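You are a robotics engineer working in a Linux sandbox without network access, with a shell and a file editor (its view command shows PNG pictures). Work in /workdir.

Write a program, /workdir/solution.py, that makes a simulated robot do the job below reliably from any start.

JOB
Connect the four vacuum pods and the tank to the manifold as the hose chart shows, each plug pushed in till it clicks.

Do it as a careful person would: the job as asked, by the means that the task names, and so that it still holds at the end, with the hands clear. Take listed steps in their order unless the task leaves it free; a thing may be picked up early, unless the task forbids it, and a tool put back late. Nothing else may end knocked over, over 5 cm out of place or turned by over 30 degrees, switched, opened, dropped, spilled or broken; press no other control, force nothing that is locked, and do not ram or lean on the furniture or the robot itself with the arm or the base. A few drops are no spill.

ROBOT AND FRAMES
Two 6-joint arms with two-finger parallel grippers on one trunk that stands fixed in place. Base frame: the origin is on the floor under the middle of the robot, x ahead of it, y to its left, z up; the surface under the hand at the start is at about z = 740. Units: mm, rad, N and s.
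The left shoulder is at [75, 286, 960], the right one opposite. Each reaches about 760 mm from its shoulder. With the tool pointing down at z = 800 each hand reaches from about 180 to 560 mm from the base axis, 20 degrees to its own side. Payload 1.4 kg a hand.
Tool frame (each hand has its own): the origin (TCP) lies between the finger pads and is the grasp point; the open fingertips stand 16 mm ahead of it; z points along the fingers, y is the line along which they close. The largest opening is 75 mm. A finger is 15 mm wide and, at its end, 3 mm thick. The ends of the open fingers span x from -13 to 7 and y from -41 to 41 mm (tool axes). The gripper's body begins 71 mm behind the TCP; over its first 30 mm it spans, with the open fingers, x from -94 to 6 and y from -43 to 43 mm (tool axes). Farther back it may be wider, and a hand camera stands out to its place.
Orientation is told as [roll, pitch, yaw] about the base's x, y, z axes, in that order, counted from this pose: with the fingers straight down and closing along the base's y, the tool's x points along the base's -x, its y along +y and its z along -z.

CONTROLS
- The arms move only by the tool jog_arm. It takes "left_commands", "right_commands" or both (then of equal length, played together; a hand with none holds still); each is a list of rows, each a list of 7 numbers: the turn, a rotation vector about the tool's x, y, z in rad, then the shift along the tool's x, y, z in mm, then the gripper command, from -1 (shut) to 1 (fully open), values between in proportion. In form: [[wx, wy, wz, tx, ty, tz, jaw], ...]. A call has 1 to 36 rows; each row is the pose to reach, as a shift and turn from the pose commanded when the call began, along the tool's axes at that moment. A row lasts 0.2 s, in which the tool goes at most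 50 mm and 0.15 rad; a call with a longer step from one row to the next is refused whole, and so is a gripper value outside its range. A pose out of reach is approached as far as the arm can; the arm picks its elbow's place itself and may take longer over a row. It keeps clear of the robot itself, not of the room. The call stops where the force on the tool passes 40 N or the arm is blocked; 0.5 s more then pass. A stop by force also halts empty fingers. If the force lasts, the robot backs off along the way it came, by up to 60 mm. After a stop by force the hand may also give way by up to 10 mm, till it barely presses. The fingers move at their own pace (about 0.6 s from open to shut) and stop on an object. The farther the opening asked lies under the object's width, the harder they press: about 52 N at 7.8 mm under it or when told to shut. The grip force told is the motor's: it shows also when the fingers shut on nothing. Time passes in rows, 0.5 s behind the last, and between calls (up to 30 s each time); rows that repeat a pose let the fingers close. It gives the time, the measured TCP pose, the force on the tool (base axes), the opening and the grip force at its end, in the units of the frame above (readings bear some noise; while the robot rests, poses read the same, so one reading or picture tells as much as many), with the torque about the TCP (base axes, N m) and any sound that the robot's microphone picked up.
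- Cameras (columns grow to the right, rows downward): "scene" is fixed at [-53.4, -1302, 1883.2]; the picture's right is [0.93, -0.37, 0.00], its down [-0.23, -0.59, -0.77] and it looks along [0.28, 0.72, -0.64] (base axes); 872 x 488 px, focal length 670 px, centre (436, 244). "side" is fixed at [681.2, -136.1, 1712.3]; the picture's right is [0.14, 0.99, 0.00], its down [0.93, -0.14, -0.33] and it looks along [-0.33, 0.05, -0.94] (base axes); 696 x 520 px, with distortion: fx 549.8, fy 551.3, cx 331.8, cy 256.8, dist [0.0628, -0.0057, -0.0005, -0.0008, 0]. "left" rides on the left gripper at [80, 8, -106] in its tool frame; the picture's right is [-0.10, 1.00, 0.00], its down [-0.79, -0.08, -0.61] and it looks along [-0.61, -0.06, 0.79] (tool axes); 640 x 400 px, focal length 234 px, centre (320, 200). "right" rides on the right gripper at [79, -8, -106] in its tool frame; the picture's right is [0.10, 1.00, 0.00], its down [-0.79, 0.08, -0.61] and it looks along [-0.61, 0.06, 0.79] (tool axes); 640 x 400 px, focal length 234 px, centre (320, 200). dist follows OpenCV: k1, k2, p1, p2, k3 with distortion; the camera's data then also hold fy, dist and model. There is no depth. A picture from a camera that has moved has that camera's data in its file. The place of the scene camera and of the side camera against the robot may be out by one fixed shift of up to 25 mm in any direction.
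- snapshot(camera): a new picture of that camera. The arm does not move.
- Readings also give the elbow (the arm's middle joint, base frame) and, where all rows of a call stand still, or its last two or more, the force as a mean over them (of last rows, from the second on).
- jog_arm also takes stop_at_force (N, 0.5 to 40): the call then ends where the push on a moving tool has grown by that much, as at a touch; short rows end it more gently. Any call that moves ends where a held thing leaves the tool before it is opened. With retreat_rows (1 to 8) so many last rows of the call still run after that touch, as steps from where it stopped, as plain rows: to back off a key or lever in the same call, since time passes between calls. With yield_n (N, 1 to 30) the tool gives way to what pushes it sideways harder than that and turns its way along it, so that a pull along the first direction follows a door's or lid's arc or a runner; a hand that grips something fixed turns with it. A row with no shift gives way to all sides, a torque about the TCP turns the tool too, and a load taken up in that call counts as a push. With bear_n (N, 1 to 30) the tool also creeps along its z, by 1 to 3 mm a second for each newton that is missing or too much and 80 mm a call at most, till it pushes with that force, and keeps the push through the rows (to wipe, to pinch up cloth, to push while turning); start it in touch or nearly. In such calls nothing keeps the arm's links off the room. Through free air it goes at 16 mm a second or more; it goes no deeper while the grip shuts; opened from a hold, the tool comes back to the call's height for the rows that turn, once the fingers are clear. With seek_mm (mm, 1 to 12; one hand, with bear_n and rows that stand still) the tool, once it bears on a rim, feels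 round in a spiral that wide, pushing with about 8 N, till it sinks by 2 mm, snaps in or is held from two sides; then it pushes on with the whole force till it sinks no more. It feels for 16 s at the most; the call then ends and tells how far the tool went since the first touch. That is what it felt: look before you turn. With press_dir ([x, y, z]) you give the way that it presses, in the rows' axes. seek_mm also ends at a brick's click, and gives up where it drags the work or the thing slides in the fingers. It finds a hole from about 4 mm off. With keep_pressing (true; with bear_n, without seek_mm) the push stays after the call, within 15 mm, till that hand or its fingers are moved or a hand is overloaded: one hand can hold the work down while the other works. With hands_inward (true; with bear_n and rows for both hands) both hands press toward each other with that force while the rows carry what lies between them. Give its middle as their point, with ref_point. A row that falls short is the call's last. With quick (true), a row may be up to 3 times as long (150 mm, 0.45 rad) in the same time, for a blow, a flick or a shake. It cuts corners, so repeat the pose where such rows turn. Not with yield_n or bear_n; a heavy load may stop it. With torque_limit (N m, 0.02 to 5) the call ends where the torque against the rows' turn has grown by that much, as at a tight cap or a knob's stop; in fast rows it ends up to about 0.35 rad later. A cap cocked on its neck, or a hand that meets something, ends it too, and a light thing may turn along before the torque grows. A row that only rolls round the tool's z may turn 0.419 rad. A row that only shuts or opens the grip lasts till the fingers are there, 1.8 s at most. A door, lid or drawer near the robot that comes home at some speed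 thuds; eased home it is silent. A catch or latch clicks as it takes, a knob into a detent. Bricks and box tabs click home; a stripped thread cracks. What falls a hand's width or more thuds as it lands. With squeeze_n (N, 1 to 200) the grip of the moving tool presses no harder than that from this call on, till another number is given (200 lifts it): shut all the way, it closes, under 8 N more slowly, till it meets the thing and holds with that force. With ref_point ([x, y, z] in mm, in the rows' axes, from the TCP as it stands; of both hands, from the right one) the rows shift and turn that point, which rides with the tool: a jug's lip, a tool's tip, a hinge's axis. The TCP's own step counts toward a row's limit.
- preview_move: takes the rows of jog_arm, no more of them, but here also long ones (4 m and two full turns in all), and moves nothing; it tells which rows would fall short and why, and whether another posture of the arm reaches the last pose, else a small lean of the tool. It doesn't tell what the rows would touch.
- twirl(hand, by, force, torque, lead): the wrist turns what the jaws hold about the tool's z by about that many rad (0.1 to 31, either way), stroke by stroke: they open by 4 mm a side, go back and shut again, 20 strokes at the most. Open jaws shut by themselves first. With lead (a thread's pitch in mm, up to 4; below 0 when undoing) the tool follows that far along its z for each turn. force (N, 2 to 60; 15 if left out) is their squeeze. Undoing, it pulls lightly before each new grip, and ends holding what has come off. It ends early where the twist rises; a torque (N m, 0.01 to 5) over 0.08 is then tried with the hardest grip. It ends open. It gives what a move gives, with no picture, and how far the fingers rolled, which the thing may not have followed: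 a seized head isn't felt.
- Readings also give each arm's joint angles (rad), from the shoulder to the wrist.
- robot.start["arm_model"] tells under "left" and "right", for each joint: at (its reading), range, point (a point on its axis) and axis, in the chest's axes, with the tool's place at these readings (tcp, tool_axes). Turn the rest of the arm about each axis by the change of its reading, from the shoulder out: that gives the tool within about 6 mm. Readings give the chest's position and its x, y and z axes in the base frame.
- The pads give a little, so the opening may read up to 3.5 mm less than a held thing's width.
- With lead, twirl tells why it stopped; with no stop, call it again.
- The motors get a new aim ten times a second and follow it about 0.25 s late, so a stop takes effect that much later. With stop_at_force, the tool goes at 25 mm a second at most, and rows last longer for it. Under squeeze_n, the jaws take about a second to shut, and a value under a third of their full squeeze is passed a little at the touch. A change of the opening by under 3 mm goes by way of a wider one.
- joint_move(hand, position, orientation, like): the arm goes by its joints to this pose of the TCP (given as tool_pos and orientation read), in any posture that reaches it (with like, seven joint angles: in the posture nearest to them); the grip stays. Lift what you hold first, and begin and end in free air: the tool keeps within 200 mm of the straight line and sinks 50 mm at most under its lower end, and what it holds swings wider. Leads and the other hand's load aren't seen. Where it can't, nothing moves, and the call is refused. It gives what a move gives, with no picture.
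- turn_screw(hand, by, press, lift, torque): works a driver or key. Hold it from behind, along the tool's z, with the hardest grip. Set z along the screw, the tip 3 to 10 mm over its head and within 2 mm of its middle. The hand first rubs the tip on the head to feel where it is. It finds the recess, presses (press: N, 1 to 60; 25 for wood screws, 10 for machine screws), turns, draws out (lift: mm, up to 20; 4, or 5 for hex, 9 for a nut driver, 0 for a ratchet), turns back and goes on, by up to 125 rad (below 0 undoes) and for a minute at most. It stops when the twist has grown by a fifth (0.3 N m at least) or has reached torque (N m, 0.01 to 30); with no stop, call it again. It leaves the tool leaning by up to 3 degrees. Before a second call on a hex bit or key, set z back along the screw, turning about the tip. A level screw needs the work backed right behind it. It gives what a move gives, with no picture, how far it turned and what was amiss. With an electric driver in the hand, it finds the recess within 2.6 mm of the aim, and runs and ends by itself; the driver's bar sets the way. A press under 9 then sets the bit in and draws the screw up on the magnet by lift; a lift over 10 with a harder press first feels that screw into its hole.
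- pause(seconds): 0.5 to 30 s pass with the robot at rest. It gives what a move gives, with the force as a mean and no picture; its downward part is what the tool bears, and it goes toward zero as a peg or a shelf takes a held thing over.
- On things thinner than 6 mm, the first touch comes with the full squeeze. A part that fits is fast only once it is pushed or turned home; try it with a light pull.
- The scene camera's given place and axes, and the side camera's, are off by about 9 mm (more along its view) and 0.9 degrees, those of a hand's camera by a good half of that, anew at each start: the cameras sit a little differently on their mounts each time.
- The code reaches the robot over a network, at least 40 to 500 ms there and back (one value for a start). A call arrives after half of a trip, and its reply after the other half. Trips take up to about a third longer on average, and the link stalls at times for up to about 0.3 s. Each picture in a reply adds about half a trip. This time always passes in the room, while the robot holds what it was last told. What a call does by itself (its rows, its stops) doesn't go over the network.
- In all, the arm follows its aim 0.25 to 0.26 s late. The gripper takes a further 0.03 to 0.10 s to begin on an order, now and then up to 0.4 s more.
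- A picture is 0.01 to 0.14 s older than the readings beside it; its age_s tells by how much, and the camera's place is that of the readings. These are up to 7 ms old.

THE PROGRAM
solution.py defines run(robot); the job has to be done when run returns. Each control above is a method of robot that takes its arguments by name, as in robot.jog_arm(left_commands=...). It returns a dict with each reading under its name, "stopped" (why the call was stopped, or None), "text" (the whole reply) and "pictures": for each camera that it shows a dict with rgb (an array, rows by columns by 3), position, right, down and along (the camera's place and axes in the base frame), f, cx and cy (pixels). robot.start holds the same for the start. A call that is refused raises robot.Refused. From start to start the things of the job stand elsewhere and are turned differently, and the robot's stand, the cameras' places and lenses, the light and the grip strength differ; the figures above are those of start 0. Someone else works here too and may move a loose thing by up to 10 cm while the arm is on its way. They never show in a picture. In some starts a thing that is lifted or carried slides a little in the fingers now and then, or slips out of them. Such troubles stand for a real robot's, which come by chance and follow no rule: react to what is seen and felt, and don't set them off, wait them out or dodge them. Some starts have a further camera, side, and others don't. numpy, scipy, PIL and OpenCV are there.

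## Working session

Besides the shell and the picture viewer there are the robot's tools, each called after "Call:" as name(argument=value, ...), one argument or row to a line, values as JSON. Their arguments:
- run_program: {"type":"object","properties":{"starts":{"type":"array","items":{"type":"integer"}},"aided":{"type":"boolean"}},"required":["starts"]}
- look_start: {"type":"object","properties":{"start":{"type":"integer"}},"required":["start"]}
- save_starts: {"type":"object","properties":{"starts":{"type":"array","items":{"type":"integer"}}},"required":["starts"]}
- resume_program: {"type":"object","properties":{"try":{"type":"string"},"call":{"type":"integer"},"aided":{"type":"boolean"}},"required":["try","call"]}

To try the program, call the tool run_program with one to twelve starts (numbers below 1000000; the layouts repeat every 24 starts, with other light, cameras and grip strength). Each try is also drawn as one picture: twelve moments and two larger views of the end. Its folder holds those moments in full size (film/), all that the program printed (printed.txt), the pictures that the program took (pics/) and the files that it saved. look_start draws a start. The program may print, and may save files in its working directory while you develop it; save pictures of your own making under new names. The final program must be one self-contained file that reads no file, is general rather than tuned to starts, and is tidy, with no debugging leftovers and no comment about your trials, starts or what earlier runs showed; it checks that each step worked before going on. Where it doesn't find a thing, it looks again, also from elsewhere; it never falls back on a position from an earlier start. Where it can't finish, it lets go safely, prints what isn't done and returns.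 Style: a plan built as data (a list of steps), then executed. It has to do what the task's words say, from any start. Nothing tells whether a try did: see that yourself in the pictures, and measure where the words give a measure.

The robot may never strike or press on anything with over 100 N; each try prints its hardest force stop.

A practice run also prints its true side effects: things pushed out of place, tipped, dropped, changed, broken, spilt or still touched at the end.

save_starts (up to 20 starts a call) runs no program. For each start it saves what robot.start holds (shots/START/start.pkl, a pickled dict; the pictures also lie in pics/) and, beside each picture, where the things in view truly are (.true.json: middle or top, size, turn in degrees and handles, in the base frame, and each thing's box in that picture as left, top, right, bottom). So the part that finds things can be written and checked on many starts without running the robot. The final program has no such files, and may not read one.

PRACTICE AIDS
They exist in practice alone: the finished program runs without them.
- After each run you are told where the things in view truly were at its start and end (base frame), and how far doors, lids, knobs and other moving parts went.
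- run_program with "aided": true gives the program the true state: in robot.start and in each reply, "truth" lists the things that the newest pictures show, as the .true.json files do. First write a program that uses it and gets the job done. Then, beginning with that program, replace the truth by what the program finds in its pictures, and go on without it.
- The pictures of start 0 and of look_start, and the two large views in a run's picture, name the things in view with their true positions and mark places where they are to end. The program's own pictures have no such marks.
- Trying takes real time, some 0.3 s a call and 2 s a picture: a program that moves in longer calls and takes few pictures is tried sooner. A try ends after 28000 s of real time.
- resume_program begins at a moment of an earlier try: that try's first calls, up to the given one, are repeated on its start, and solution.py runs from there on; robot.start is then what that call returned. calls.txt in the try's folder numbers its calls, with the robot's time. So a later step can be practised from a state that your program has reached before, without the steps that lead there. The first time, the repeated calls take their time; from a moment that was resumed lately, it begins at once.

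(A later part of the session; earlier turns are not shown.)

View /workdir/v/a.png

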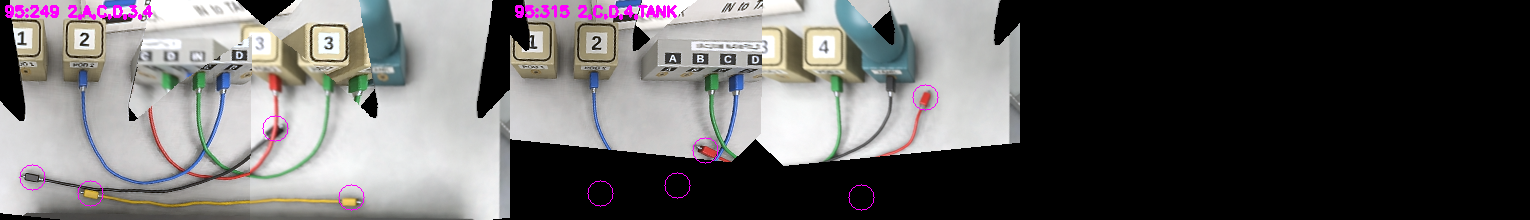

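```bash
cd /workdir && ls && cat build.py && wc -l src/*.py && cat src/j_job.py
```

```text
__pycache__
aq.py
arm1.py
build.py
calls.py
cand.pkl
cand2.pkl
cases.pkl
dbg.py
det.pkl
det2.py
detres.pkl
devlib.py
dirF.pkl
dircases.pkl
edge2.pkl
edge3.pkl
edgefit.pkl
edit.py
ex.py
exp
grips.pkl
held.pkl
hg.py
hs.py
hs2.py
hv.py
hz.py
lay.pkl
lay.py
lay2.py
lg.py
lowfit0.pkl
lowfit1.pkl
lows.pkl
lows_small.pkl
mont.py
mv.py
names.py
nose.pkl
off.py
old
pf.py
ph0.pkl
ph1.pkl
picks.pkl
pics
pieces.pkl
pk.py
pops.py
pq.py
pv.py
q.sh
raw.sh
reached.pkl
rec.py
runs
s.sh
seat.pkl
shots
sm.py
solution.py
src
start0
t1.py
t10.py
t11.py
t12.py
t13.py
t14.py
t15.py
t16.py
t17.py
t18.py
t19.py
t2.py
t20.py
t21.py
t22.py
t23.py
t24.py
t25.py
t26.py
t27.py
t28.py
t29.py
t3.py
t30.py
t31.py
t32.py
t33.py
t34.py
t35.py
t36.py
t37.py
t38.py
t39.py
t4.py
t40.py
t41.py
t42.py
t43.py
t44.py
t45.py
t46.py
t47.py
t48.py
t49.py
t5.py
t50.py
t51.py
t52.py
t53.py
t54.py
t55.py
t56.py
t57.py
t58.py
t59.py
t6.py
t60.py
t61.py
t62.py
t63.py
t7.py
t8.py
t9.py
top.py
tops.pkl
tp.py
tr.py
tv.py
v
vis.pkl
vis0.py
z.py
"""build.py [final]: joins src/*.py into solution.py"""
import glob,sys,re
final='final' in sys.argv
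parts=[open(f).read().strip('\n') for f in sorted(glob.glob('/workdir/src/*.py'))]
text='\n\n\n'.join(parts)+'\n'
if final: text=''.join(l for l in text.splitlines(True) if not l.rstrip().endswith('#D'))
else: text=text.replace('\nSIDES =',"\nimport sys; sys.path.insert(0,'/workdir')\nfrom dbg import begin,log,show,true,keep_view,unseated\nSIDES =",1)
compile(text,'solution.py','exec');open('/workdir/solution.py','w').write(text);print(len(text.splitlines()),'lines')
   40 src/a_head.py
  127 src/b_arm.py
  177 src/c_view.py
  186 src/d_map.py
  289 src/e_plug.py
   29 src/f_chart.py
   99 src/g_body.py
  138 src/h_grasp.py
  191 src/i_bench.py
  446 src/j_job.py
 1722 total
# ---------------------------------------------------------------- the job

# Places to look from, as x, y outward, z and tilt in degrees; both hands go there mirrored.
SURVEY = [(310, 380, 920, 0), (320, 380, 900, 35), (320, 170, 900, 35), (300, 270, 930, 20), (340, 200, 880, 30)]
VANTAGES = [(300, 200, 1000, 0), (370, 370, 960, 0), (270, 360, 980, -10), (390, 150, 950, 0)]
PARKED = (270, 400, 1020, 0)
CARRYING = TABLE + 85
NUDGES = (1.3, 0, 3.5)  # up or down, at each try to put a plug in
# Strokes of a push: force inward and sideways, twist about the pin and rise of the nose in degrees.
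PUSHES = [[(6, 0, 0, 0), (12, 0, 0, 0), *wiggle, (8, 0, 0, 0), (0, 0, 0, 0)] for wiggle in (
    [(17, 0, twist, 0) for twist in (4, 7, 0, -7, -7, 0, 7, 7, 0)],
    [(18, *stroke) for stroke in ((0, 3, 1), (3, 5, 2), (3, 0, 3), (0, -5, 4), (-3, -5, 5), (-3, 0, 6), (0, 5, 6), (0, 0, 3))])]
MOST_MOVES = 80
PATIENCE = 8  # grips of one plug after which it is carried even if another hose seems to be caught with it
# What a hand has taken: the thing as it lay, and for a plug its pose in the tool's frame and the view that shows it.
Hold = namedtuple("Hold", "grasp thing held view")


class Unfinished(Exception):
    """The job can't be taken any further."""


def mirrored(arm, x, y, z, tilt):
    return pose_at([x, y * SIDES[arm.side], z], tilt=np.radians(tilt))


def holds_plug(arm):
    return 11.5 < arm.gap < 16.5


class Job:
    def __init__(self, robot):
        self.body = Body(robot)
        self.map, self.arms = self.body.map, self.body.arms
        self.start = robot.start
        self.grasps, self.colours = {}, {}  # for each port
        self.tries = Counter()  # moves made for each step, and checks of each port
        self.snags = Counter()  # for each step, the grips that caught another hose
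        self.failures = []  # things as they lay when they could not be taken
        self.clicks = {}  # for each port, how the arm stood and held the plug when it clicked
        self.proved = set()  # ports whose plugs were home after the last hose was moved

    def spread(self, *where):
        """Takes both hands, wide open, to mirrored places."""
        for arm in self.arms:
            arm.opening = WIDE_OPEN
        self.body.travel({arm: [mirrored(arm, *where)] for arm in self.arms})
        for arm in self.arms:
            if np.abs(arm.aim - arm.q).max() > 0.045: log("resync", arm.side, 1000 * (arm.aim - arm.q))  #D
            if np.abs(arm.aim - arm.q).max() > SAG:
                arm.aim = arm.q

    # ------------------------------------------------------------ making the plan

    def survey(self):
        """Finds each camera's place against its fingers and the row of ports."""
        views = {arm: [View(self.start["pictures"][arm.side], arm)] for arm in self.arms}
        unsure, waiting, sightings = set(self.arms), [], Counter()
        for count, where in enumerate(SURVEY, 1):
            self.spread(*where)
            for arm in self.arms:
                views[arm].append(self.body.snapshot(arm))
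                waiting.insert(0, views[arm][-1])
            if count < 3:
                continue
            unsure = {arm for arm in unsure if not self.map.see_fingertips(views[arm])}
            while waiting and not unsure:
                view = waiting.pop(0)
                sightings[view.arm] += len(self.map.see(view, self.map.open_ports))
                keep_view(view, self.body)  #D
            log("survey", self.map.state[36:], list(sightings.values()))  #D
            if all(sightings[arm] >= 8 for arm in self.arms):
                return
        raise Unfinished("the ports were not found")

    def read_chart(self):
        """The colour of hose for each port."""
        readings = Counter()
        x, y, _ = self.map.port("C")
        for back, aside, z, tilt in ((110, 150, 1010, 57), (60, 130, 990, 62), (130, 220, 1030, 55), (40, 170, 1000, 60)):
            places = {arm: [max(x - back, 350), SIDES[arm.side] * max(aside + SIDES[arm.side] * y, 110), z] for arm in self.arms}
            self.body.travel({arm: [pose_at(place, tilt=np.radians(tilt))] for arm, place in places.items()})
            for arm in self.arms:
                readings += read_chart(self.body.look(arm))
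            log("chart", [(''.join(c[0] if c != 'black' else 'k' for c in r), n) for r, n in readings.most_common(3)])  #D
            for reading, count in readings.most_common(1):
                if count >= 5 and count >= 0.7 * sum(readings.values()):
                    return dict(zip(PORTS, reading))
        raise Unfinished("the hose chart could not be read")

    def inspect(self, colours):
        """Looks over the bench from one vantage after another, telling each time all that was seen so far."""
        bench = Bench(self.map, self.grasps, self.arms, self.failures)
        for where in VANTAGES:
            self.spread(*where)
            for arm in self.arms:
                bench.add(self.body.look(arm), colours)
            log("seen", "; ".join(f"{c} " + " ".join("(%.0f %.0f %.0f %.2f)" % (*p.place[:2], np.degrees(p.yaw), p.fit) for p in (bench.end(c, 1), bench.end(c, -1)) if p) for c in colours), unseated(self.map))  #D
            yield bench

    def make_plan(self):
        """The ten connections. The hose nearest to the row comes first, before others are laid over it."""
        self.survey()
        self.grasps = {port: plugging_grasps(self.arms, self.map, port) for port in PORTS}
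        colours = self.colours = self.read_chart()
        for bench in self.inspect(COLOURS):
            if all(bench.end(colour, side) for colour in COLOURS for side in (-1, 1)):
                break
        steps = [Step(colours[port], port, other) for port, other in permutations(PORTS, 2) if colours[port] == colours[other]]
        return sorted(steps, key=lambda step: (bench.distance(step.colour), step.colour, step.port in MANIFOLD))

    # ------------------------------------------------------------ choosing what comes next

    def choose(self, steps):
        """The move that promises best; the plan's order is left only where its next step keeps failing or can't be made."""
        colours = list(dict.fromkeys(step.colour for step in steps))
        delays = {step: 2 * self.tries[step] + (0 if step.other_port in self.map.filled else 6) + 9 * colours.index(step.colour) for step in steps}
        steps = sorted(steps, key=delays.get)
        for count, bench in enumerate(self.inspect(colours), 1):
            plug = bench.ends(steps[0])[0]
            if count < (1 if plug and plug.fit > 0.68 else 2 if plug else 3):
                continue
            best, limit = None, np.inf
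            for step in steps:
                move = delays[step] < limit and bench.best_move(step, min(limit - delays[step], 45))
                if move:
                    log("option", step.port, move.cost, delays[step], type(move.thing).__name__, move.by)  #D
                    best, limit = move, move.cost + delays[step]
            if best:
                return best, bench
        raise Unfinished("no plug that is left could be found and reached")

    # ------------------------------------------------------------ taking and carrying

    def hover(self, arm, pose, opening):
        """Brings the hand down to a pose from above, while the other one gets out of the way."""
        self.body.grip(arm, opening)
        route = [shifted(pose, 40 * UP), pose]
        routes = {other: route if other is arm else [mirrored(other, *PARKED)] for other in self.arms}
        return self.body.travel(routes) or self.body.go(arm, pose, holds=2)

    def brush(self, grasp, plug, view, sense):
        """Comes down beside a plug with shut fingers and brushes over it, so that a hose on top of it stays outside them.

        With sense 1 the fingers come from the side that looks clearer, with -1 from the other.
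        """
        body, arm = self.body, grasp.arm
        high, low = grasp.pose(plug, 45), grasp.pose(plug, 15.5)
        ahead, left = heading(low[3]), heading(low[3] + np.pi / 2)
        room = np.array([[x * ahead + 16 * UP + y * left for y in range(0, 27, 2)] for x in range(-18, 7, 2)])
        crowds = {side: crowding([view], plug.colour, plug.place + room - (1 - side) * 13 * left) for side in (-1, 1)}
        aside = 22 * sense * min(crowds, key=crowds.get) * left
        log("brush", crowds, sense, aside)  #D
        if clearance(self.map, hand_points(arm, shifted(low, aside), grasp.opening)) < 2:
            return True
        if not body.go(arm, high):
            return False
        body.grip(arm, 0)
        if not body.go(arm, shifted(high, aside), shifted(low, aside), holds=2):
            return False
        body.grip(arm, grasp.opening - 10)
        return body.go(arm, low)

    def pick(self, thing, grasps, daring, brushing):
        """Shuts the hand on a plug or a piece of hose; gives the grasp and the thing as last seen, or None."""
        body, arm = self.body, grasps[0].arm
        grasp = find_grasp(self.map, grasps, thing, margin=0)
        if not (grasp and self.hover(arm, grasp.pose(thing, HOVER), grasp.opening)):
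            return None
        high, is_plug = body.look(arm), not isinstance(thing, Piece)
        if is_plug:
            thing = max(loose_plugs(self.map, high, thing.colour, thing), default=None, key=lambda plug: plug.fit)
        else:
            thing = find_hose(high, thing)
        grasp = thing and find_grasp(self.map, grasps, thing, margin=0)
        log("high", show(thing), grasp and grasp[1:])  #D
        if not grasp:
            return None
        arm.opening = grasp.opening
        if not body.go(arm, grasp.pose(thing, 60), grasp.pose(thing, 28), holds=2):
            return None
        low = body.look(arm)
        thing = fit_lying(high, low, thing) if is_plug else find_hose(low, thing)
        log("low", show(thing), thing and clutter([low], thing), thing and true(thing))  #D
        if not thing or thing.fit < 0.4 or not is_plug and clutter([low], thing) > 0.06 + 0.025 * daring:
            return None
        grasp = find_grasp(self.map, [grasp, *grasps], thing, margin=0) or grasp
        arm.opening = grasp.opening
        if brushing and not self.brush(grasp, thing, low, brushing) or not body.go(arm, grasp.pose(thing, 8)):
            return None
        # The fingers are narrowed, so that their tips come down between the thing and a hose beside it.
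        body.grip(arm, grasp.opening - 10)
        if not body.go(arm, grasp.pose(thing)):
            return None
        log("down", body.miss(arm, grasp.pose(thing)), true(thing))  #D
        if body.miss(arm, grasp.pose(thing))[2] < 6:  # else the fingertips stand on something
            body.grip(arm, 0)
        log("gap", arm.gap)  #D
        return grasp, thing

    def take(self, move):
        """Gets the move's thing, and nothing else, between the fingers; gives a Hold, or None."""
        arm, thing = move.grasps[0].arm, move.thing
        for brushing in (0, 1, -1):
            if brushing:
                self.let_go(arm)
            picked = self.pick(thing, move.grasps, self.tries[move.step], brushing)
            if not picked:
                return None
            grasp, thing = picked
            if isinstance(thing, Piece):
                return Hold(grasp, thing, None, None) if 2 < arm.gap < 6.6 else None
            if holds_plug(arm):
                view = self.body.look(arm)
                held = self.in_hand(arm, thing)
                held = fit_held([view], held) if move.action == "connect" else held
                log("grip", show(self.in_hand(arm, thing)), "->", show(held), "SNARED" * bool(snared(view, held)), overhang(held))  #D
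                if self.snags[move.step] > PATIENCE or not snared(view, held):
                    return Hold(grasp, thing, held, view)
                self.snags[move.step] += 1
            elif arm.gap < 2:
                return None
        return None

    def carry(self, arm, *goal):
        """Lifts what the hand holds, and takes it to the goal clear of the robot and the fixtures."""
        lifted = self.body.pose(arm)
        lifted[2] = max(CARRYING, lifted[2] + 20)
        clear = shifted(lifted, -max(self.map.depth(lifted[:3]) + 85, 0) * self.map.inward)
        clear[0] = max(clear[0], 320)
        return self.body.go(arm, lifted, clear, *goal, pace=30, holds=2)

    def let_go(self, arm):
        """Opens the hand and lifts it away."""
        if arm.opening < 32:
            self.body.grip(arm, 32)
        pose = self.body.pose(arm)
        back = 20 * self.map.inward * (self.map.depth(pose[:3]) > -80)
        self.body.go(arm, shifted(pose, 30 * UP), shifted(pose, max(CARRYING + 55 - pose[2], 40) * UP - back), holds=0)

    def put_down(self, grasp, spot):
        self.carry(grasp.arm, grasp.pose(spot, 45), grasp.pose(spot, 3))

    def shift(self, move, bench):
        """Takes a plug or a piece of hose across the bench, or as far as the hose lets it."""
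        body, arm, hold = self.body, move.grasps[0].arm, self.take(move)
        if not hold:
            return False
        pushing = move.by[:3] @ hold.thing.axes[:, 0] < 0
        lift = 14 if pushing else 70 if hold.held and self.map.filled else 45
        start = body.pose(arm)
        goal = shifted(start + np.r_[move.by, 0, 0], 2 * UP)
        if not body.go(arm, shifted(start, lift * UP), shifted(goal, lift * UP), pace=30):
            goal = body.pose(arm)
            goal[2] = start[2] + 4
        return body.go(arm, goal)

    def rake(self, move, bench):
        """Sets the open fingers down between the robot and a hose, and draws the hose away."""
        body, arm = self.body, move.grasps[0].arm
        self.failures.append(move.thing)
        above = self.hover(arm, move.grasps[0].pose(move.thing, HOVER + 30), Rake.opening)
        piece = above and find_hose(body.look(arm), move.thing)
        rake = piece and find_grasp(self.map, move.grasps, piece, margin=0)
        log("high", show(piece or None), rake and rake[1:])  #D
        if rake:
            if body.go(arm, rake.pose(piece, 60), rake.pose(piece, 28), holds=2):
                body.go(arm, rake.pose(piece))
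            log("down", body.miss(arm, rake.pose(piece)), rake.pose(piece))  #D
            body.go(arm, pose_at(body.pose(arm)[:3] + move.by[:3] - 3 * UP))
            body.look(arm)  #D
        return True

    # ------------------------------------------------------------ plugging in

    def in_hand(self, arm, plug):
        """The plug's pose in the tool's frame, now that the fingers have turned and centred it."""
        pose = self.body.pose(arm)
        axes = tool_axes(*pose[3:])
        along = unit((plug.axes[:, 0] @ axes) * [1, 0, 1])
        across = [0, -np.sign(along[0]), 0]
        return plug._replace(place=((plug.place - pose[:3]) @ axes) * [1, 0, 1], axes=np.c_[along, across, np.cross(along, across)])

    def secure(self, arm, held, view):
        """Takes the plug anew if it sits too far back or forward in the fingers.

        Gives the plug in the tool's frame and the view of it, or None if it can't be plugged in as it sits.
        """
        body = self.body
        if rooted(view, held._replace(place=view.tool_place + view.tool_axes @ held.place, axes=view.tool_axes @ held.axes)) < 0.3:
            log("STOPPED unrooted")  #D
            return None
        if abs(overhang(held)) > 4.5:
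            pose = body.pose(arm)
            body.grip(arm, 22)
            body.go(arm, shifted(pose, overhang(held) * heading(pose[3])))
            body.grip(arm, 0)
            view = body.look(arm)
            held = fit_held([view], held._replace(place=held.at([-overhang(held), 0, 0])))
            log("regrip", show(held), overhang(held))  #D
        return (held, view) if holds_plug(arm) and abs(overhang(held)) < 7.5 else None

    def facing(self, held, port, gap, aside=0.0, above=0.0):
        """The pose that brings the pin's tip so far before the port, the nose a little raised."""
        tilt = np.arctan2(held.axes[2, 0], -held.axes[0, 0]) + 0.015
        tilt = np.clip(tilt, lean_for(port) + (0.035 if port == "TANK" else -0.1), lean_for(port) + 0.12)
        tip = self.map.port(port) + euler(0, 0, self.map.yaw) @ [-gap, aside, above]
        return pose_at(tip - tool_axes(self.map.yaw, tilt) @ held.tip, self.map.yaw, tilt)

    def push(self, arm, held, strokes):
        """Presses the plug in from where its pin touches, and lets up again; True if it clicked.

        The joints are soft, so a straight push is had by aiming each beyond its place by what it yields.
        """
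        body, row = self.body, euler(0, 0, self.map.yaw)
        _, axes, jacobian = arm.chain.solve(arm.q + self.map.offsets(arm.side))
        aims = []
        for force, sideways, twist, rise in strokes:
            rock = row @ np.radians([twist, -rise, 0])
            aims.append(arm.aim + np.linalg.solve(jacobian, np.r_[3 * self.map.inward - np.cross(rock, axes @ held.tip), rock])
                        + GIVE * (row @ [force, sideways, 0] @ jacobian[:3]) / 1000)
        before = len(body.heard)
        body.play({arm: aims})
        return body.heard.rfind("snap", before) > body.heard.rfind("pop", before)

    def press(self, arm, held, least):
        """Pushes at least so many times, and more if the plug goes deeper; True if it clicked."""
        start = self.body.pose(arm)
        for count, strokes in enumerate(2 * PUSHES):
            if count >= least and self.body.miss(arm, start) @ self.map.inward < 4.5:
                break
            clicked = self.push(arm, held, strokes)
            log("push", self.body.miss(arm, start), 'snap' * clicked, true(self.body.pose(arm)))  #D
            if clicked:
                return True
        return False

    def insert(self, arm, port, held, view):
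        """Carries the held plug to the port, lines it up and pushes it in; True once it has clicked."""
        body, views = self.body, [view]
        beside = 36 * np.sign(body.pose(arm)[1] - self.map.port(port)[1])
        for nudge in NUDGES:
            if not (self.carry(arm, self.facing(held, port, 56, beside, 35)) and holds_plug(arm)):
                return False
            views.append(body.look(arm, self.map.open_ports))
            log("aside", views[-1].ports, self.map.port(port), show(held))  #D
            sighting = self.facing(held, port, 42, views[-1].eye[1] / 2, -7 if port == "TANK" else -2)
            if not (body.go(arm, shifted(sighting, -10 * self.map.inward)) and body.go(arm, sighting, holds=2) and holds_plug(arm)):
                return False
            views.append(body.look(arm, self.map.open_ports))
            held = fit_held(views[-3:], held)
            log("slit", port in views[-1].ports, len(views[-1].ports), self.map.port(port), show(held), body.miss(arm, self.facing(held, port, 0)), true(body.pose(arm)))  #D
            if held.fit < 0.07:
                return False
            # Along the camera's line of sight, the pin meets the hole even if its distance is misjudged.
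            sight = tool_axes(*self.facing(held, port, 0)[3:]) @ (held.tip - views[-1].eye)
            for gap in (22, 13, 6, -3):
                pose = self.facing(held, port, gap, 0, nudge - gap * sight[2] / (sight @ self.map.inward))
                body.go(arm, pose)
                log("near", gap, body.miss(arm, pose), true(pose))  #D
            if self.press(arm, held, 2):
                self.clicks[port] = arm, arm.q, held
                return True
            body.go(arm, shifted(pose, -30 * self.map.inward))
        return False

    def connect(self, move, bench):
        """Takes a plug and puts it into its port; one that won't go in is laid down again."""
        arm, port, hold = move.grasps[0].arm, move.step.port, self.take(move)
        secured = hold and self.secure(arm, hold.held, hold.view)
        if not secured:
            return False
        if self.insert(arm, port, *secured):
            self.map.filled.add(port)
            self.proved.add(port)
        elif holds_plug(arm):
            plain = hold.grasp._replace(skew=0, roll=0)
            self.put_down(plain, bench.resting_place(move, plain))
        return True

    def prove(self, port):
        """Takes hold of a plug in its port again and presses it home, as a moved hose may have drawn it back."""
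        body, (arm, q, held) = self.body, self.clicks[port]
        self.tries[port] += 1
        ahead = overhang(held) - 1.5
        pose = shifted(body.pose(arm, q), ahead * self.map.inward)
        down = self.hover(arm, shifted(pose, 60 * UP - 20 * self.map.inward), 40)
        if down and all(body.go(arm, shifted(pose, height * UP), holds=2) for height in (24, 10, 0)) and np.linalg.norm(body.miss(arm, pose)) < 5:
            body.grip(arm, 0)
        log("PROVE", port, arm.gap, body.miss(arm, pose), true(pose))  #D
        if holds_plug(arm):
            self.press(arm, held._replace(place=held.at([-ahead, 0, 0])), 1)
            self.proved.add(port)
        self.let_go(arm)
        if port not in self.proved:
            self.check_ports()

    # ------------------------------------------------------------ working through the plan

    def make(self, move, bench):
        step, arm = move.step, move.grasps[0].arm
        log("MOVE", step.colour, step.port, arm.side, "Rake" if move.action == "rake" else type(move.thing).__name__, show(move.thing), "TO " + str(move.by) if move.by is not None else "", move.cost)  #D
        self.tries[step] += 1
        self.proved.clear()
        action = {"connect": self.connect, "shift": self.shift, "rake": self.rake}[move.action]
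        taken = action(move, bench)
        if not taken:
            self.failures.append(move.thing)
        self.let_go(arm)
        log("RESULT", step.port, taken, step.port in self.map.filled)  #D

    def check_ports(self):
        """Looks along the row, and counts a port as open again if its plug is gone."""
        *_, bench = self.inspect([])
        self.map.filled -= {port for port in self.map.filled if bench.vacant(self.colours[port], port)}
        log("CHECK", self.map.open_ports)  #D

    def execute(self, plan):
        """Makes the plan's connections, then goes over them once more."""
        for _ in range(MOST_MOVES):
            pending = [step for step in plan if step.port not in self.map.filled]
            unproved = [port for port in PORTS if port not in self.proved and self.tries[port] < 4]
            if self.body.robot.t > 1100: break  #D
            self.body.heard = ""
            if pending:
                self.make(*self.choose(pending))
            elif unproved:
                self.prove(min(unproved, key=lambda port: (self.tries[port], self.clicks[port][0].side)))
            else:
                return
            if "pop" in self.body.heard:
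                self.proved.clear()
                self.check_ports()
        raise Unfinished("too many attempts failed")


def run(robot):
    robot = begin(robot)  #D
    job = Job(robot)
    try:
        job.execute(job.make_plan())
    except Unfinished as reason:
        print(f"Not done: {reason}; still open: {', '.join(job.map.open_ports)}")
    job.spread(*PARKED)
    [job.body.look(arm) for arm in job.arms]  #D
    log("END", job.map.open_ports, sum(job.tries.values()), unseated(job.map))  #D
```

```bash
cd /workdir && cat src/a_head.py src/b_arm.py
```

```text
"""Connects the vacuum pods and the tank to the manifold as the hose chart shows.

Units are mm, rad and N, in the robot's base frame unless a name says otherwise.
"""
from collections import Counter, namedtuple
from itertools import permutations, product

import cv2
import numpy as np
from scipy.spatial.transform import Rotation

SIDES = {"right": -1, "left": 1}
UP = np.array([0.0, 0.0, 1.0])
TABLE = 740.0


def unit(v):
    return v / np.linalg.norm(v, axis=-1, keepdims=True)


def turn(vector):
    return cv2.Rodrigues(np.asarray(vector, float))[0]


def turn_of(matrix):
    return cv2.Rodrigues(np.ascontiguousarray(matrix))[0].ravel()


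def euler(roll, pitch, yaw):
    return turn([0, 0, yaw]) @ turn([0, pitch, 0]) @ turn([roll, 0, 0])


def wrap(angle):
    return (angle + np.pi) % (2 * np.pi) - np.pi


def heading(yaw):
    return np.array([np.cos(yaw), np.sin(yaw), 0.0])


# ---------------------------------------------------------------- arms

JOINTS = [0, 1, 3, 4, 5, 6]
FINGERS_DOWN = np.diag([-1.0, 1.0, -1.0])
PLAY = np.array([0.8, 4, 2, 10, 8, 8]) * 1e-3  # dead band of each joint's friction
BACKLASH = np.array([2.7, 1.3, 0.25, 0.45, 1.5, 0]) * 1e-3  # by which each link trails its motor
STILL = np.array([0.3, 0.4, 0.4, 1, 1, 3]) * 1e-3  # turns too small to be worth crossing it
GIVE = np.array([4, 4, 4, 85, 85, 85]) * 1e-3  # rad per N m that each joint yields
SAG = 0.07  # no free joint rests farther than this from its aim
WIDE_OPEN = 75.0


def tool_axes(yaw, tilt, roll=0.0):
    """Axes of a tool whose fingers lean by `tilt` from straight down toward `yaw`."""
    return euler(roll, -tilt, yaw) @ FINGERS_DOWN


def tool_angles(axes):
    roll, pitch, yaw = Rotation.from_matrix(axes @ FINGERS_DOWN).as_euler("xyz")
    return np.array([yaw, -pitch, roll])


class Chain:
    """Forward and inverse kinematics of one arm."""

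    def __init__(self, start, side):
        model = start["arm_model"][side]
        chest, origin = np.array(start["chest axes"]).T, np.array(start["chest position"])
        self.at = np.array(model["at"])[JOINTS]
        self.low, self.high = np.array(model["range"])[JOINTS].T
        self.points = np.array(model["point"])[JOINTS] @ chest.T + origin
        self.axes = unit(np.array(model["axis"])[JOINTS] @ chest.T)
        self.tcp = chest @ model["tcp"] + origin
        self.tool = Rotation.from_matrix(chest @ np.array(model["tool_axes"]).T).as_matrix()

    def solve(self, q):
        """The tool's place, axes and Jacobian at joint angles q."""
        rot, shift, axes, points = np.eye(3), np.zeros(3), [], []
        for axis, point, angle in zip(self.axes, self.points, q - self.at):
            axes.append(rot @ axis)
            points.append(rot @ point + shift)
            rot = rot @ turn(axis * angle)
            shift = points[-1] - rot @ point
        place, axes = rot @ self.tcp + shift, np.array(axes)
        return place, rot @ self.tool, np.vstack([np.cross(axes, place - points).T, axes.T])

    def pose(self, q):
        return self.solve(q)[:2]

    def angles(self, place, axes, q, margin=0.0):
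        """Joint angles near q for a pose, and by how much they miss it."""
        scale = np.repeat([1.0, 200.0], 3)
        for _ in range(30):
            here, here_axes, jacobian = self.solve(q)
            error = scale * np.r_[place - here, turn_of(axes @ here_axes.T)]
            if np.abs(error).max() < 0.01:
                break
            jacobian = jacobian * scale[:, None]
            step = np.linalg.solve(jacobian.T @ jacobian + 25 * np.eye(6), jacobian.T @ error)
            q = np.clip(q + step * min(1, 0.4 / np.abs(step).max()), self.low + margin, self.high - margin)
        return q, np.linalg.norm(error)

    def posture(self, pose):
        """Joint angles for a pose that lies well inside the arm's range, elbow up; else None."""
        axes = tool_axes(*pose[3:])
        wrist = pose[:3] - 200 * axes[:, 2] - self.points[0]
        swing = np.arctan2(wrist[1], wrist[0])
        if abs(swing) > 1.75 or abs(swing - pose[3]) > 2.5:
            return None
        guess = np.array([swing, 0.5, 1.8, 0.6, 1.57, np.clip(swing - pose[3], -2, 2)])
        q, miss = self.angles(pose[:3], axes, guess, margin=np.array([0.1, 0.1, 0.2, 0.06, 0.2, 0.1]))
        return q if miss < 1 else None


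class Arm:
    """One arm: what it reads, what it was last told, and where its camera is said to sit."""

    def __init__(self, start, side):
        self.side, self.chain = side, Chain(start, side)
        self.motors, self.lag = np.array(start[f"{side}_joint angles"])[JOINTS], np.zeros(6)
        self.q = self.gap = None
        self.read(start)
        self.aim, self.slack, self.opening = self.q, np.zeros(6), WIDE_OPEN
        self.refused = []  # poses that the robot would not take it to
        picture, (place, axes) = start["pictures"][side], self.chain.pose(self.q)
        camera = Rotation.from_matrix(np.array([picture["right"], picture["down"], picture["along"]]).T)
        self.camera_place, self.camera_axes = (picture["position"] - place) @ axes, axes.T @ camera.as_matrix()
        self.white = bench_white(picture["rgb"])

    def read(self, reply):
        axes = euler(*reply[f"{self.side}_orientation"]) @ FINGERS_DOWN
        rough = np.array(reply[f"{self.side}_joint angles"])[JOINTS]
        motors = self.chain.angles(np.array(reply[f"{self.side}_tool_pos"]), axes, rough, margin=-0.2)[0]
        self.motors, self.lag = motors, np.clip(self.lag + motors - self.motors, -BACKLASH, BACKLASH)
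        self.q = motors - self.lag
        self.gap = reply[f"{self.side}_finger_gap"]

    def lead(self, postures):
        """The aims that bring the links through these postures in spite of sag, friction and backlash."""
        aims, q, aim, slack, lag = [], self.q, self.aim, self.slack, self.lag
        for posture in postures:
            sense = np.sign(posture - q) * (np.abs(posture - q) > STILL)
            way, take_up = (posture - q) * np.abs(sense), (BACKLASH * sense - lag) * np.abs(sense)
            step = way + take_up + 0.8 * (PLAY * sense - slack) * np.abs(sense)
            q, aim, slack, lag = q + way, aim + step, np.clip(slack + step, -PLAY, PLAY), lag + take_up
            self.motors = np.where(np.abs(q - postures[-1]) > 0.012, q, self.motors)
            aims.append(np.clip(aim, self.chain.low + 0.005, self.chain.high - 0.005))
        return aims

    def in_steps(self, aims):
        """The aims, with others put between where one row would be too long."""
        steps = []
        for last, aim in zip([self.aim] + aims, aims):
            (a, a_axes), (b, b_axes) = self.chain.pose(last), self.chain.pose(aim)
            count = int(max(np.linalg.norm(b - a) / 48, np.linalg.norm(turn_of(b_axes @ a_axes.T)) / 0.142)) + 1
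            steps += [last + (aim - last) * (k + 1) / count for k in range(count)]
        return steps

    def rows(self, aims):
        """The rows of one jog_arm call for these aims."""
        origin, origin_axes = self.chain.pose(self.aim)
        return [np.r_[turn_of(origin_axes.T @ axes), (place - origin) @ origin_axes, 2 * self.opening / WIDE_OPEN - 1].tolist()
                for place, axes in map(self.chain.pose, aims)]

    def told(self, aims):
        for aim in aims:
            self.aim, self.slack = aim, np.clip(self.slack + aim - self.aim, -PLAY, PLAY)
```

```bash
cd /workdir && cat src/c_view.py src/d_map.py
```

```text
# ---------------------------------------------------------------- pictures

HUES = {"red": 2, "yellow": 52, "green": 133, "blue": 219}
FAINT = {"red": 0.26, "yellow": 0.3, "green": 0.15, "blue": 0.26, "black": 0.2}  # the least ink of a hose
COLOURS = [*HUES, "black"]
FINGERTIP = np.array([6.5, 1.55, 15.5])  # rear corner of a fingertip, y counted from its pad
FINGER = np.array([(x, y, z) for xs, ys, z in (((-5, 6.5), (1.2, 3.5), 15.5), ((-33, 6.5), (1.2, 12), -20),
                                               ((-66, 6.5), (1.2, 24), -45), ((-90, 6.5), (1.2, 30), -68))
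                   for x in xs for y in ys], float)
PALM_HALF_WIDTH = 44
PALM = np.array([(x, y * half, z) for x in (-94, 7) for y in (-1, 1) for half, z in ((PALM_HALF_WIDTH, -68), (62, -105), (62, -125))], float)


def sample(image, pixels):
    """Image values at sub-pixel places; NaN outside the picture."""
    grid = pixels.reshape(-1, pixels.shape[-2], 2).astype(np.float32)
    values = cv2.remap(np.ascontiguousarray(image), grid, None, cv2.INTER_LINEAR, borderMode=cv2.BORDER_CONSTANT, borderValue=[np.nan] * 4)
    return values.reshape(pixels.shape[:-1] + image.shape[2:])


def bench_white(rgb):
    """The colour of the bare bench in a picture that looks down on it."""
    pixels = rgb[:160:3, ::3].reshape(-1, 3).astype(np.float32)
    return np.median(pixels[pixels.min(1) >= np.median(pixels.min(1))], axis=0)


class View:
    """A hand camera's picture, scaled so that the bench is white, and where it was taken."""

    def __init__(self, picture, arm):
        self.arm, self.q, self.gap = arm, arm.q, arm.gap
        self.rgb = picture["rgb"].astype(np.float32) / arm.white
        self.hue, self.saturation, self.value = cv2.split(cv2.cvtColor(self.rgb, cv2.COLOR_RGB2HSV))
        self.chroma = self.saturation * self.value
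        self.focus = picture["f"]
        self.centre = np.array([picture["cx"], picture["cy"]]) - 0.5
        self.place = self.axes = self.tool_place = self.tool_axes = self.blind = None
        self.inks, self.shares, self.stacks, self.ports = {}, {}, {}, []

    @property
    def eye(self):
        """The camera's place in the tool's frame."""
        return (self.place - self.tool_place) @ self.tool_axes

    def project(self, points):
        local = (points - self.place) @ self.axes
        return local[..., :2] / np.maximum(local[..., 2:], 1) * self.focus + self.centre

    def rays(self, pixels):
        flat = (pixels - self.centre) / self.focus
        return np.concatenate([flat, np.ones_like(flat[..., :1])], -1) @ self.axes.T

    def on_plane(self, pixels, point, normal):
        """Where the pixels' rays meet a plane; NaN where they don't."""
        rays = self.rays(pixels)
        reach = ((point - self.place) @ normal) / (rays @ normal + 1e-12)
        return self.place + rays * np.where(reach > 0, reach, np.nan)[..., None]

    def at(self, image, points):
        """Image values where the points show; NaN behind the gripper."""
        pixels = self.project(points)
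        values = sample(image, pixels)
        values[~(sample(self.blind, pixels) < 0.5)] = np.nan
        return values

    def in_hand(self, image, points):
        """Image values at points given in the tool's frame."""
        return sample(image, self.project(self.tool_place + points @ self.tool_axes.T))

    def fingertips(self):
        return self.tool_place + ((FINGERTIP + [0, self.gap / 2, 0]) * [[1, -1, 1], [1, 1, 1]]) @ self.tool_axes.T

    def mask_gripper(self):
        """Marks the pixels that the hand itself covers."""
        self.blind = np.zeros(self.value.shape, np.float32)
        fingers = [(FINGER + [0, self.gap / 2, 0]) * [1, side, 1] for side in (-1, 1)]
        for part in [f[k:k + 8] for f in fingers for k in (0, 4, 8)] + [PALM]:
            pixels = self.project(self.tool_place + part @ self.tool_axes.T)
            cv2.fillConvexPoly(self.blind, cv2.convexHull(pixels.round().astype(np.int32)), 1)
        self.blind = cv2.dilate(self.blind, np.ones((3, 3)))
        self.blind[[0, -1]] = self.blind[:, [0, -1]] = 1

    def ink(self, colour):
        """How strongly each pixel has this hose colour: 0 on the bench, about 0.4 on a plug."""
        if colour not in self.inks:
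            if colour == "black":
                wide = cv2.copyMakeBorder(cv2.blur(self.value, (5, 5)), *[30] * 4, cv2.BORDER_REPLICATE)
                ground = cv2.morphologyEx(wide, cv2.MORPH_CLOSE, np.ones((55, 55)))[30:-30, 30:-30]
                shade = self.value / np.clip(ground, 0.1, 1.1)
                self.inks[colour] = np.clip(0.8 - shade, 0, 0.45) * np.clip(3 - self.chroma / 0.04, 0, 1) * (ground > 0.4)
            else:
                self.inks[colour] = self.chroma * (np.abs((self.hue - HUES[colour] + 180) % 360 - 180) < 19)
        return self.inks[colour]

    def share(self, colour):
        """How much of each pixel a thing of this hose colour fills, from 0 to 1."""
        if colour not in self.shares:
            ink = self.ink(colour)
            if colour == "black":
                self.shares[colour] = np.clip(2.4 * ink + 0.12, 0, 1) * (ink > 0)
            else:
                full = cv2.dilate(ink, np.ones((5, 5)))
                self.shares[colour] = np.clip(ink / np.maximum(full, 0.01), 0, 1) * (full > FAINT[colour])
        return self.shares[colour]

    def layers(self, colour):
        """The ink of a colour, and how much of each pixel the other hoses fill."""
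        if colour not in self.stacks:
            others = [np.clip(2 * self.ink(other) / FAINT[other] - 1.4, 0, 1) for other in COLOURS if other != colour]
            self.stacks[colour] = np.dstack([self.ink(colour), np.max(others, axis=0)])
        return self.stacks[colour]


def find_fingertips(views):
    """Pixels of the open fingers' tips, from pictures in which only the background differs."""
    view, value = views[-1], np.max([np.minimum(view.value, 0.9) for view in views], axis=0)
    solid = cv2.morphologyEx((value < 0.5).astype(np.uint8), cv2.MORPH_OPEN, np.ones((9, 9)))
    found = []
    for u, v in view.project(view.fingertips()).astype(int):
        rows, columns = np.nonzero(solid[v - 25:v + 50, u - 35:u + 35])
        if not len(rows):
            return None
        u, v = int(columns[rows == rows.min()].mean()) + u - 35, rows.min() + v - 25
        patch = value[v - 22:v + 1, u - 14:u + 15]
        ground, finger = 0.85 * np.percentile(patch, 70), 1.2 * np.percentile(patch, 2)
        cover = np.clip((ground - patch) / max(ground - finger, 0.1), 0, 1)
        width = cover.sum(1)
        above = np.nonzero(width < 2)[0]
        if not len(above) or above[-1] > 19:
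            return None
        k = above[-1]
        across = cover[k + 1:k + 3].sum(0)
        found.append([u - 14 + across @ np.arange(29) / across.sum(), v - 22 + k + (2 - width[k]) / (width[k + 1] - width[k])])
    return np.array(found)


def find_holes(view, face, normal, scales):
    """Pixels of the dark holes in brass nuts on the plane of the fixtures' faces."""
    red = cv2.GaussianBlur(view.rgb[..., 0], (0, 0), 1.2)
    rows, columns = np.nonzero((red == cv2.erode(red, np.ones((5, 5)))) & (red < 0.65) & (view.blind == 0))
    points = view.on_plane(np.c_[columns, rows].astype(float), face, normal)
    points = points[(np.abs(points[:, 2] - face[2]) < 90) & (np.linalg.norm(points - view.place, axis=1) < 620)]
    if not len(points):
        return np.zeros((0, 2))
    across = np.cross(UP, normal)
    angles = np.arange(12) * np.pi / 6
    circle = np.outer(np.cos(angles), across) + np.outer(np.sin(angles), UP)
    disc = np.vstack([radius * circle for radius in np.arange(0.5, 5.6, 0.5)])
    area = np.linalg.norm(disc, axis=1)

    def around(image, middles, radius):
        """Values on a ring; those across it stand in for any that a finger hides."""
        values = view.at(image, middles[:, None] + radius * circle)
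        return np.nan_to_num(np.where(np.isnan(values), np.roll(values, 6, axis=1), values))

    holes = []
    for scale in scales:
        near = points[around(red, points, 7 * scale).min(1) > sample(red, view.project(points)[None])[0]]
        for _ in range(5):
            if len(near):
                level = view.at(red, near[:, None] + scale * disc)
                weight = np.clip(np.percentile(level, 55, axis=1)[:, None] - level, 0, None) * area + 1e-9
                near = (near + scale * (weight @ disc) / weight.sum(1)[:, None])[np.isfinite(weight).all(1)]
        if not len(near):
            continue
        ring, core = around(view.rgb, near, 7 * scale), around(view.rgb[..., 0], near, 1.2 * scale).mean(1)
        brass = (ring[..., 0] - ring[..., 2]) / np.maximum(ring[..., 0], 0.2)
        golden = np.abs(np.median(ring[..., 1] / np.maximum(ring[..., 0], 0.01), axis=1) - 0.82) < 0.13
        score = np.minimum(np.percentile(brass, 15, axis=1), 1 - core / np.maximum(np.percentile(ring[..., 0], 15, axis=1), 0.1))
        holes += [(s, p) for s, p in zip(score[golden], view.project(near[golden])) if s > 0.2]
    kept = []
    for _, pixel in sorted(holes, key=lambda hole: -hole[0]):
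        if all(np.linalg.norm(pixel - other) > 6 for other in kept):
            kept.append(pixel)
    return np.array(kept).reshape(-1, 2)


# ---------------------------------------------------------------- the fixtures and the arms' errors

# The ports from the robot's left to its right, as they stand and as the chart draws them,
# with their places along the row.
PORTS = {"POD 1": 320, "POD 2": 215, "A": 90, "B": 45, "C": 0, "D": -45, "IN": -90,
         "POD 3": -195, "POD 4": -295, "TANK": -395}
MANIFOLD = ("A", "B", "C", "D", "IN")
PORT_HEIGHT = TABLE + 31


class Map:
    """Kalman filter over each arm's errors and the place of the row of ports.

    An arm has 18 states: fixed joint offsets, joint offsets that wander with the posture,
    and the shift and turn of the camera on its mount. The row has three: x, y and yaw.
    """

    BASE = {"right": 0, "left": 18}
    WANDER = 0.004

    def __init__(self):
        arm = [0.03] * 6 + [self.WANDER] * 6 + [3.5, 3.5, 7] + [0.01] * 3
        self.state = np.r_[np.zeros(36), 500, 0, 0]
        self.cov = np.diag(np.square(arm + arm + [80, 200, 0.03]))
        self.last_posture = {}
        self.row_found = False
        self.filled = set()

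    @property
    def open_ports(self):
        return [name for name in PORTS if name not in self.filled]

    @property
    def yaw(self):
        return self.state[38]

    @property
    def inward(self):
        return heading(self.yaw)

    def depth(self, point):
        """How far a point lies beyond the line of the ports."""
        return (point - self.port("C")) @ self.inward

    def port(self, name):
        return self.ports([name])[0]

    def ports(self, names, state=None):
        x, y, yaw = (self.state if state is None else state)[36:]
        return [x, y, PORT_HEIGHT] + np.outer([PORTS[name] for name in names], heading(yaw + np.pi / 2))

    def offsets(self, side):
        base = self.BASE[side]
        return self.state[base:base + 6] + self.state[base + 6:base + 12]

    def moved(self, side, q):
        """Lets the wandering offsets fade by how far the arm went since its last picture."""
        way = np.linalg.norm(q - self.last_posture.get(side, q))
        self.last_posture[side] = q
        keep, part = 0.93 * np.exp(-way / 1.5), np.arange(6) + self.BASE[side] + 6
        self.state[part] *= keep
        self.cov[part] *= keep
        self.cov[:, part] *= keep
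        self.cov[part, part] += (1 - keep ** 2) * self.WANDER ** 2

    def place(self, view, state):
        """Sets the view's pose; returns how the camera's shift and turn depend on the state."""
        arm, base = view.arm, self.BASE[view.arm.side]
        errors = state[base:base + 18]
        view.tool_place, view.tool_axes, jacobian = arm.chain.solve(view.q + errors[:6] + errors[6:12])
        lever = view.tool_axes @ (arm.camera_place + arm.camera_axes @ errors[12:15])
        view.place, view.axes = view.tool_place + lever, view.tool_axes @ turn(errors[15:]) @ arm.camera_axes
        jacobian[:3] += np.cross(jacobian[3:].T, lever).T
        slope = np.zeros((6, len(state)))
        slope[:, base:base + 12] = np.hstack([jacobian, jacobian])
        slope[:3, base + 12:base + 15] = view.tool_axes @ arm.camera_axes
        slope[3:, base + 15:base + 18] = view.tool_axes
        return slope

    @staticmethod
    def pixel_slopes(view, camera_slope, points):
        """How the points' pixels depend on the state through the camera, and on the points."""
        local = (points - view.place) @ view.axes
        by_point = np.array([view.focus / max(z, 1) * np.array([[1, 0, -x / z], [0, 1, -y / z]]) @ view.axes.T
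                             for x, y, z in local])
        by_state = [a @ (np.cross(p - view.place, camera_slope[3:].T).T - camera_slope[:3]) for a, p in zip(by_point, points)]
        return np.array(by_state), by_point

    def predict_ports(self, view, state, names):
        camera_slope = self.place(view, state)
        points = self.ports(names, state)
        slopes, by_point = self.pixel_slopes(view, camera_slope, points)
        slopes[:, :, 36:38] = by_point[:, :, :2]
        slopes[:, :, 38] = np.einsum("kij,kj->ki", by_point, np.cross(UP, points - [*state[36:38], 0]))
        return view.project(points), slopes

    def predict_tips(self, view, state):
        camera_slope = self.place(view, state)
        base = self.BASE[view.arm.side]
        camera_slope[:, base:base + 12] = 0
        return view.project(view.fingertips()), self.pixel_slopes(view, camera_slope, view.fingertips())[0]

    def update(self, predict, pixels, noise, state):
        """Takes in measured pixels, iterating from a first guess of the state."""
        for _ in range(5):
            expected, slopes = predict(state)
            slopes = slopes.reshape(-1, len(state))
            spread = slopes @ self.cov @ slopes.T + np.diag(np.repeat(noise, 2) ** 2)
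            gain = np.linalg.solve(spread, slopes @ self.cov).T
            state = self.state + gain @ ((pixels - expected).ravel() + slopes @ (state - self.state))
        cov = self.cov - gain @ spread @ gain.T
        self.state, self.cov = state, (cov + cov.T) / 2

    def see_fingertips(self, views):
        """Finds how the camera sits against the fingers."""
        self.place(views[-1], self.state)
        tips = find_fingertips(views)
        if tips is not None:
            self.update(lambda state: self.predict_tips(views[-1], state), tips, [0.35, 0.35], self.state)
        return tips is not None

    def match(self, view, state, names, holes, first):
        """Grows one pairing of a port and a hole into the likeliest set of pairings."""
        expected, slopes = self.predict_ports(view, state, names)
        expected = expected + slopes @ (self.state - state)
        slopes = slopes.reshape(-1, len(state))
        cov = slopes @ self.cov @ slopes.T + np.eye(len(slopes)) * (0.8 if self.row_found else 2.0) ** 2
        pairs, total, count = [], 0.0, len(names)
        while True:
            blocks = cov.reshape(count, 2, count, 2)[range(count), :, range(count)] + 1e-6 * np.eye(2)
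            miss = holes - expected[:, None]
            misfit = np.einsum("khi,kij,khj->kh", miss, np.linalg.inv(blocks), miss)
            gain = 8 - 0.5 * np.log(np.abs(np.linalg.det(blocks)))[:, None] - 0.5 * misfit
            gain[misfit > 16] = -np.inf
            for port, hole in pairs:
                gain[port], gain[:, hole] = -np.inf, -np.inf
            port, hole = np.unravel_index(gain.argmax(), gain.shape) if pairs else first
            if gain[port, hole] == -np.inf:
                return total, pairs
            pairs.append((port, hole))
            total += gain[port, hole]
            link = cov[:, 2 * port:2 * port + 2] @ np.linalg.inv(blocks[port])
            expected = expected + (link @ miss[port, hole]).reshape(-1, 2)
            cov = cov - link @ cov[2 * port:2 * port + 2]

    def see(self, view, names):
        """Places a new view, with the help of those named open ports that show; returns their names."""
        self.moved(view.arm.side, view.q)
        self.place(view, self.state)
        view.mask_gripper()
        seen = self.see_ports(view, names) if names else []
        self.place(view, self.state)
        return seen

    def see_ports(self, view, names):
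        face, inward = self.port("C"), self.inward
        holes = find_holes(view, face, inward, (1.0,) if self.row_found else (0.8, 1.0, 1.25))
        if not len(holes):
            return []
        points = view.on_plane(holes, face, UP)
        expected = view.project(self.ports(names))
        guesses = []
        for port, hole in np.ndindex(len(names), len(holes)):
            state = self.state.copy()
            if self.row_found and np.linalg.norm(expected[port] - holes[hole]) > 70:
                continue
            if not self.row_found:
                if not 300 < points[hole, 0] < 750:
                    continue
                state[36:38] += (points[hole] - self.port(names[port]))[:2]
            guesses.append((*self.match(view, state, names, holes, (port, hole)), state))
        guesses.sort(key=lambda guess: -guess[0])
        if not guesses or len(guesses[0][1]) < (1 if self.row_found else 6):
            return []
        score, pairs, state = guesses[0]
        rivals = [other for other, other_pairs, _ in guesses if other_pairs and not set(other_pairs) & set(pairs)]
        if score < max(rivals, default=-1.0) + 3:
            return []
        seen = [names[port] for port, _ in pairs]
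        ranges = np.linalg.norm(self.ports(seen, state) - view.place, axis=1)
        self.update(lambda guess: self.predict_ports(view, guess, seen), holes[[hole for _, hole in pairs]],
                    0.25 + 0.3 * view.focus / ranges, state)
        self.row_found = True
        return seen
```

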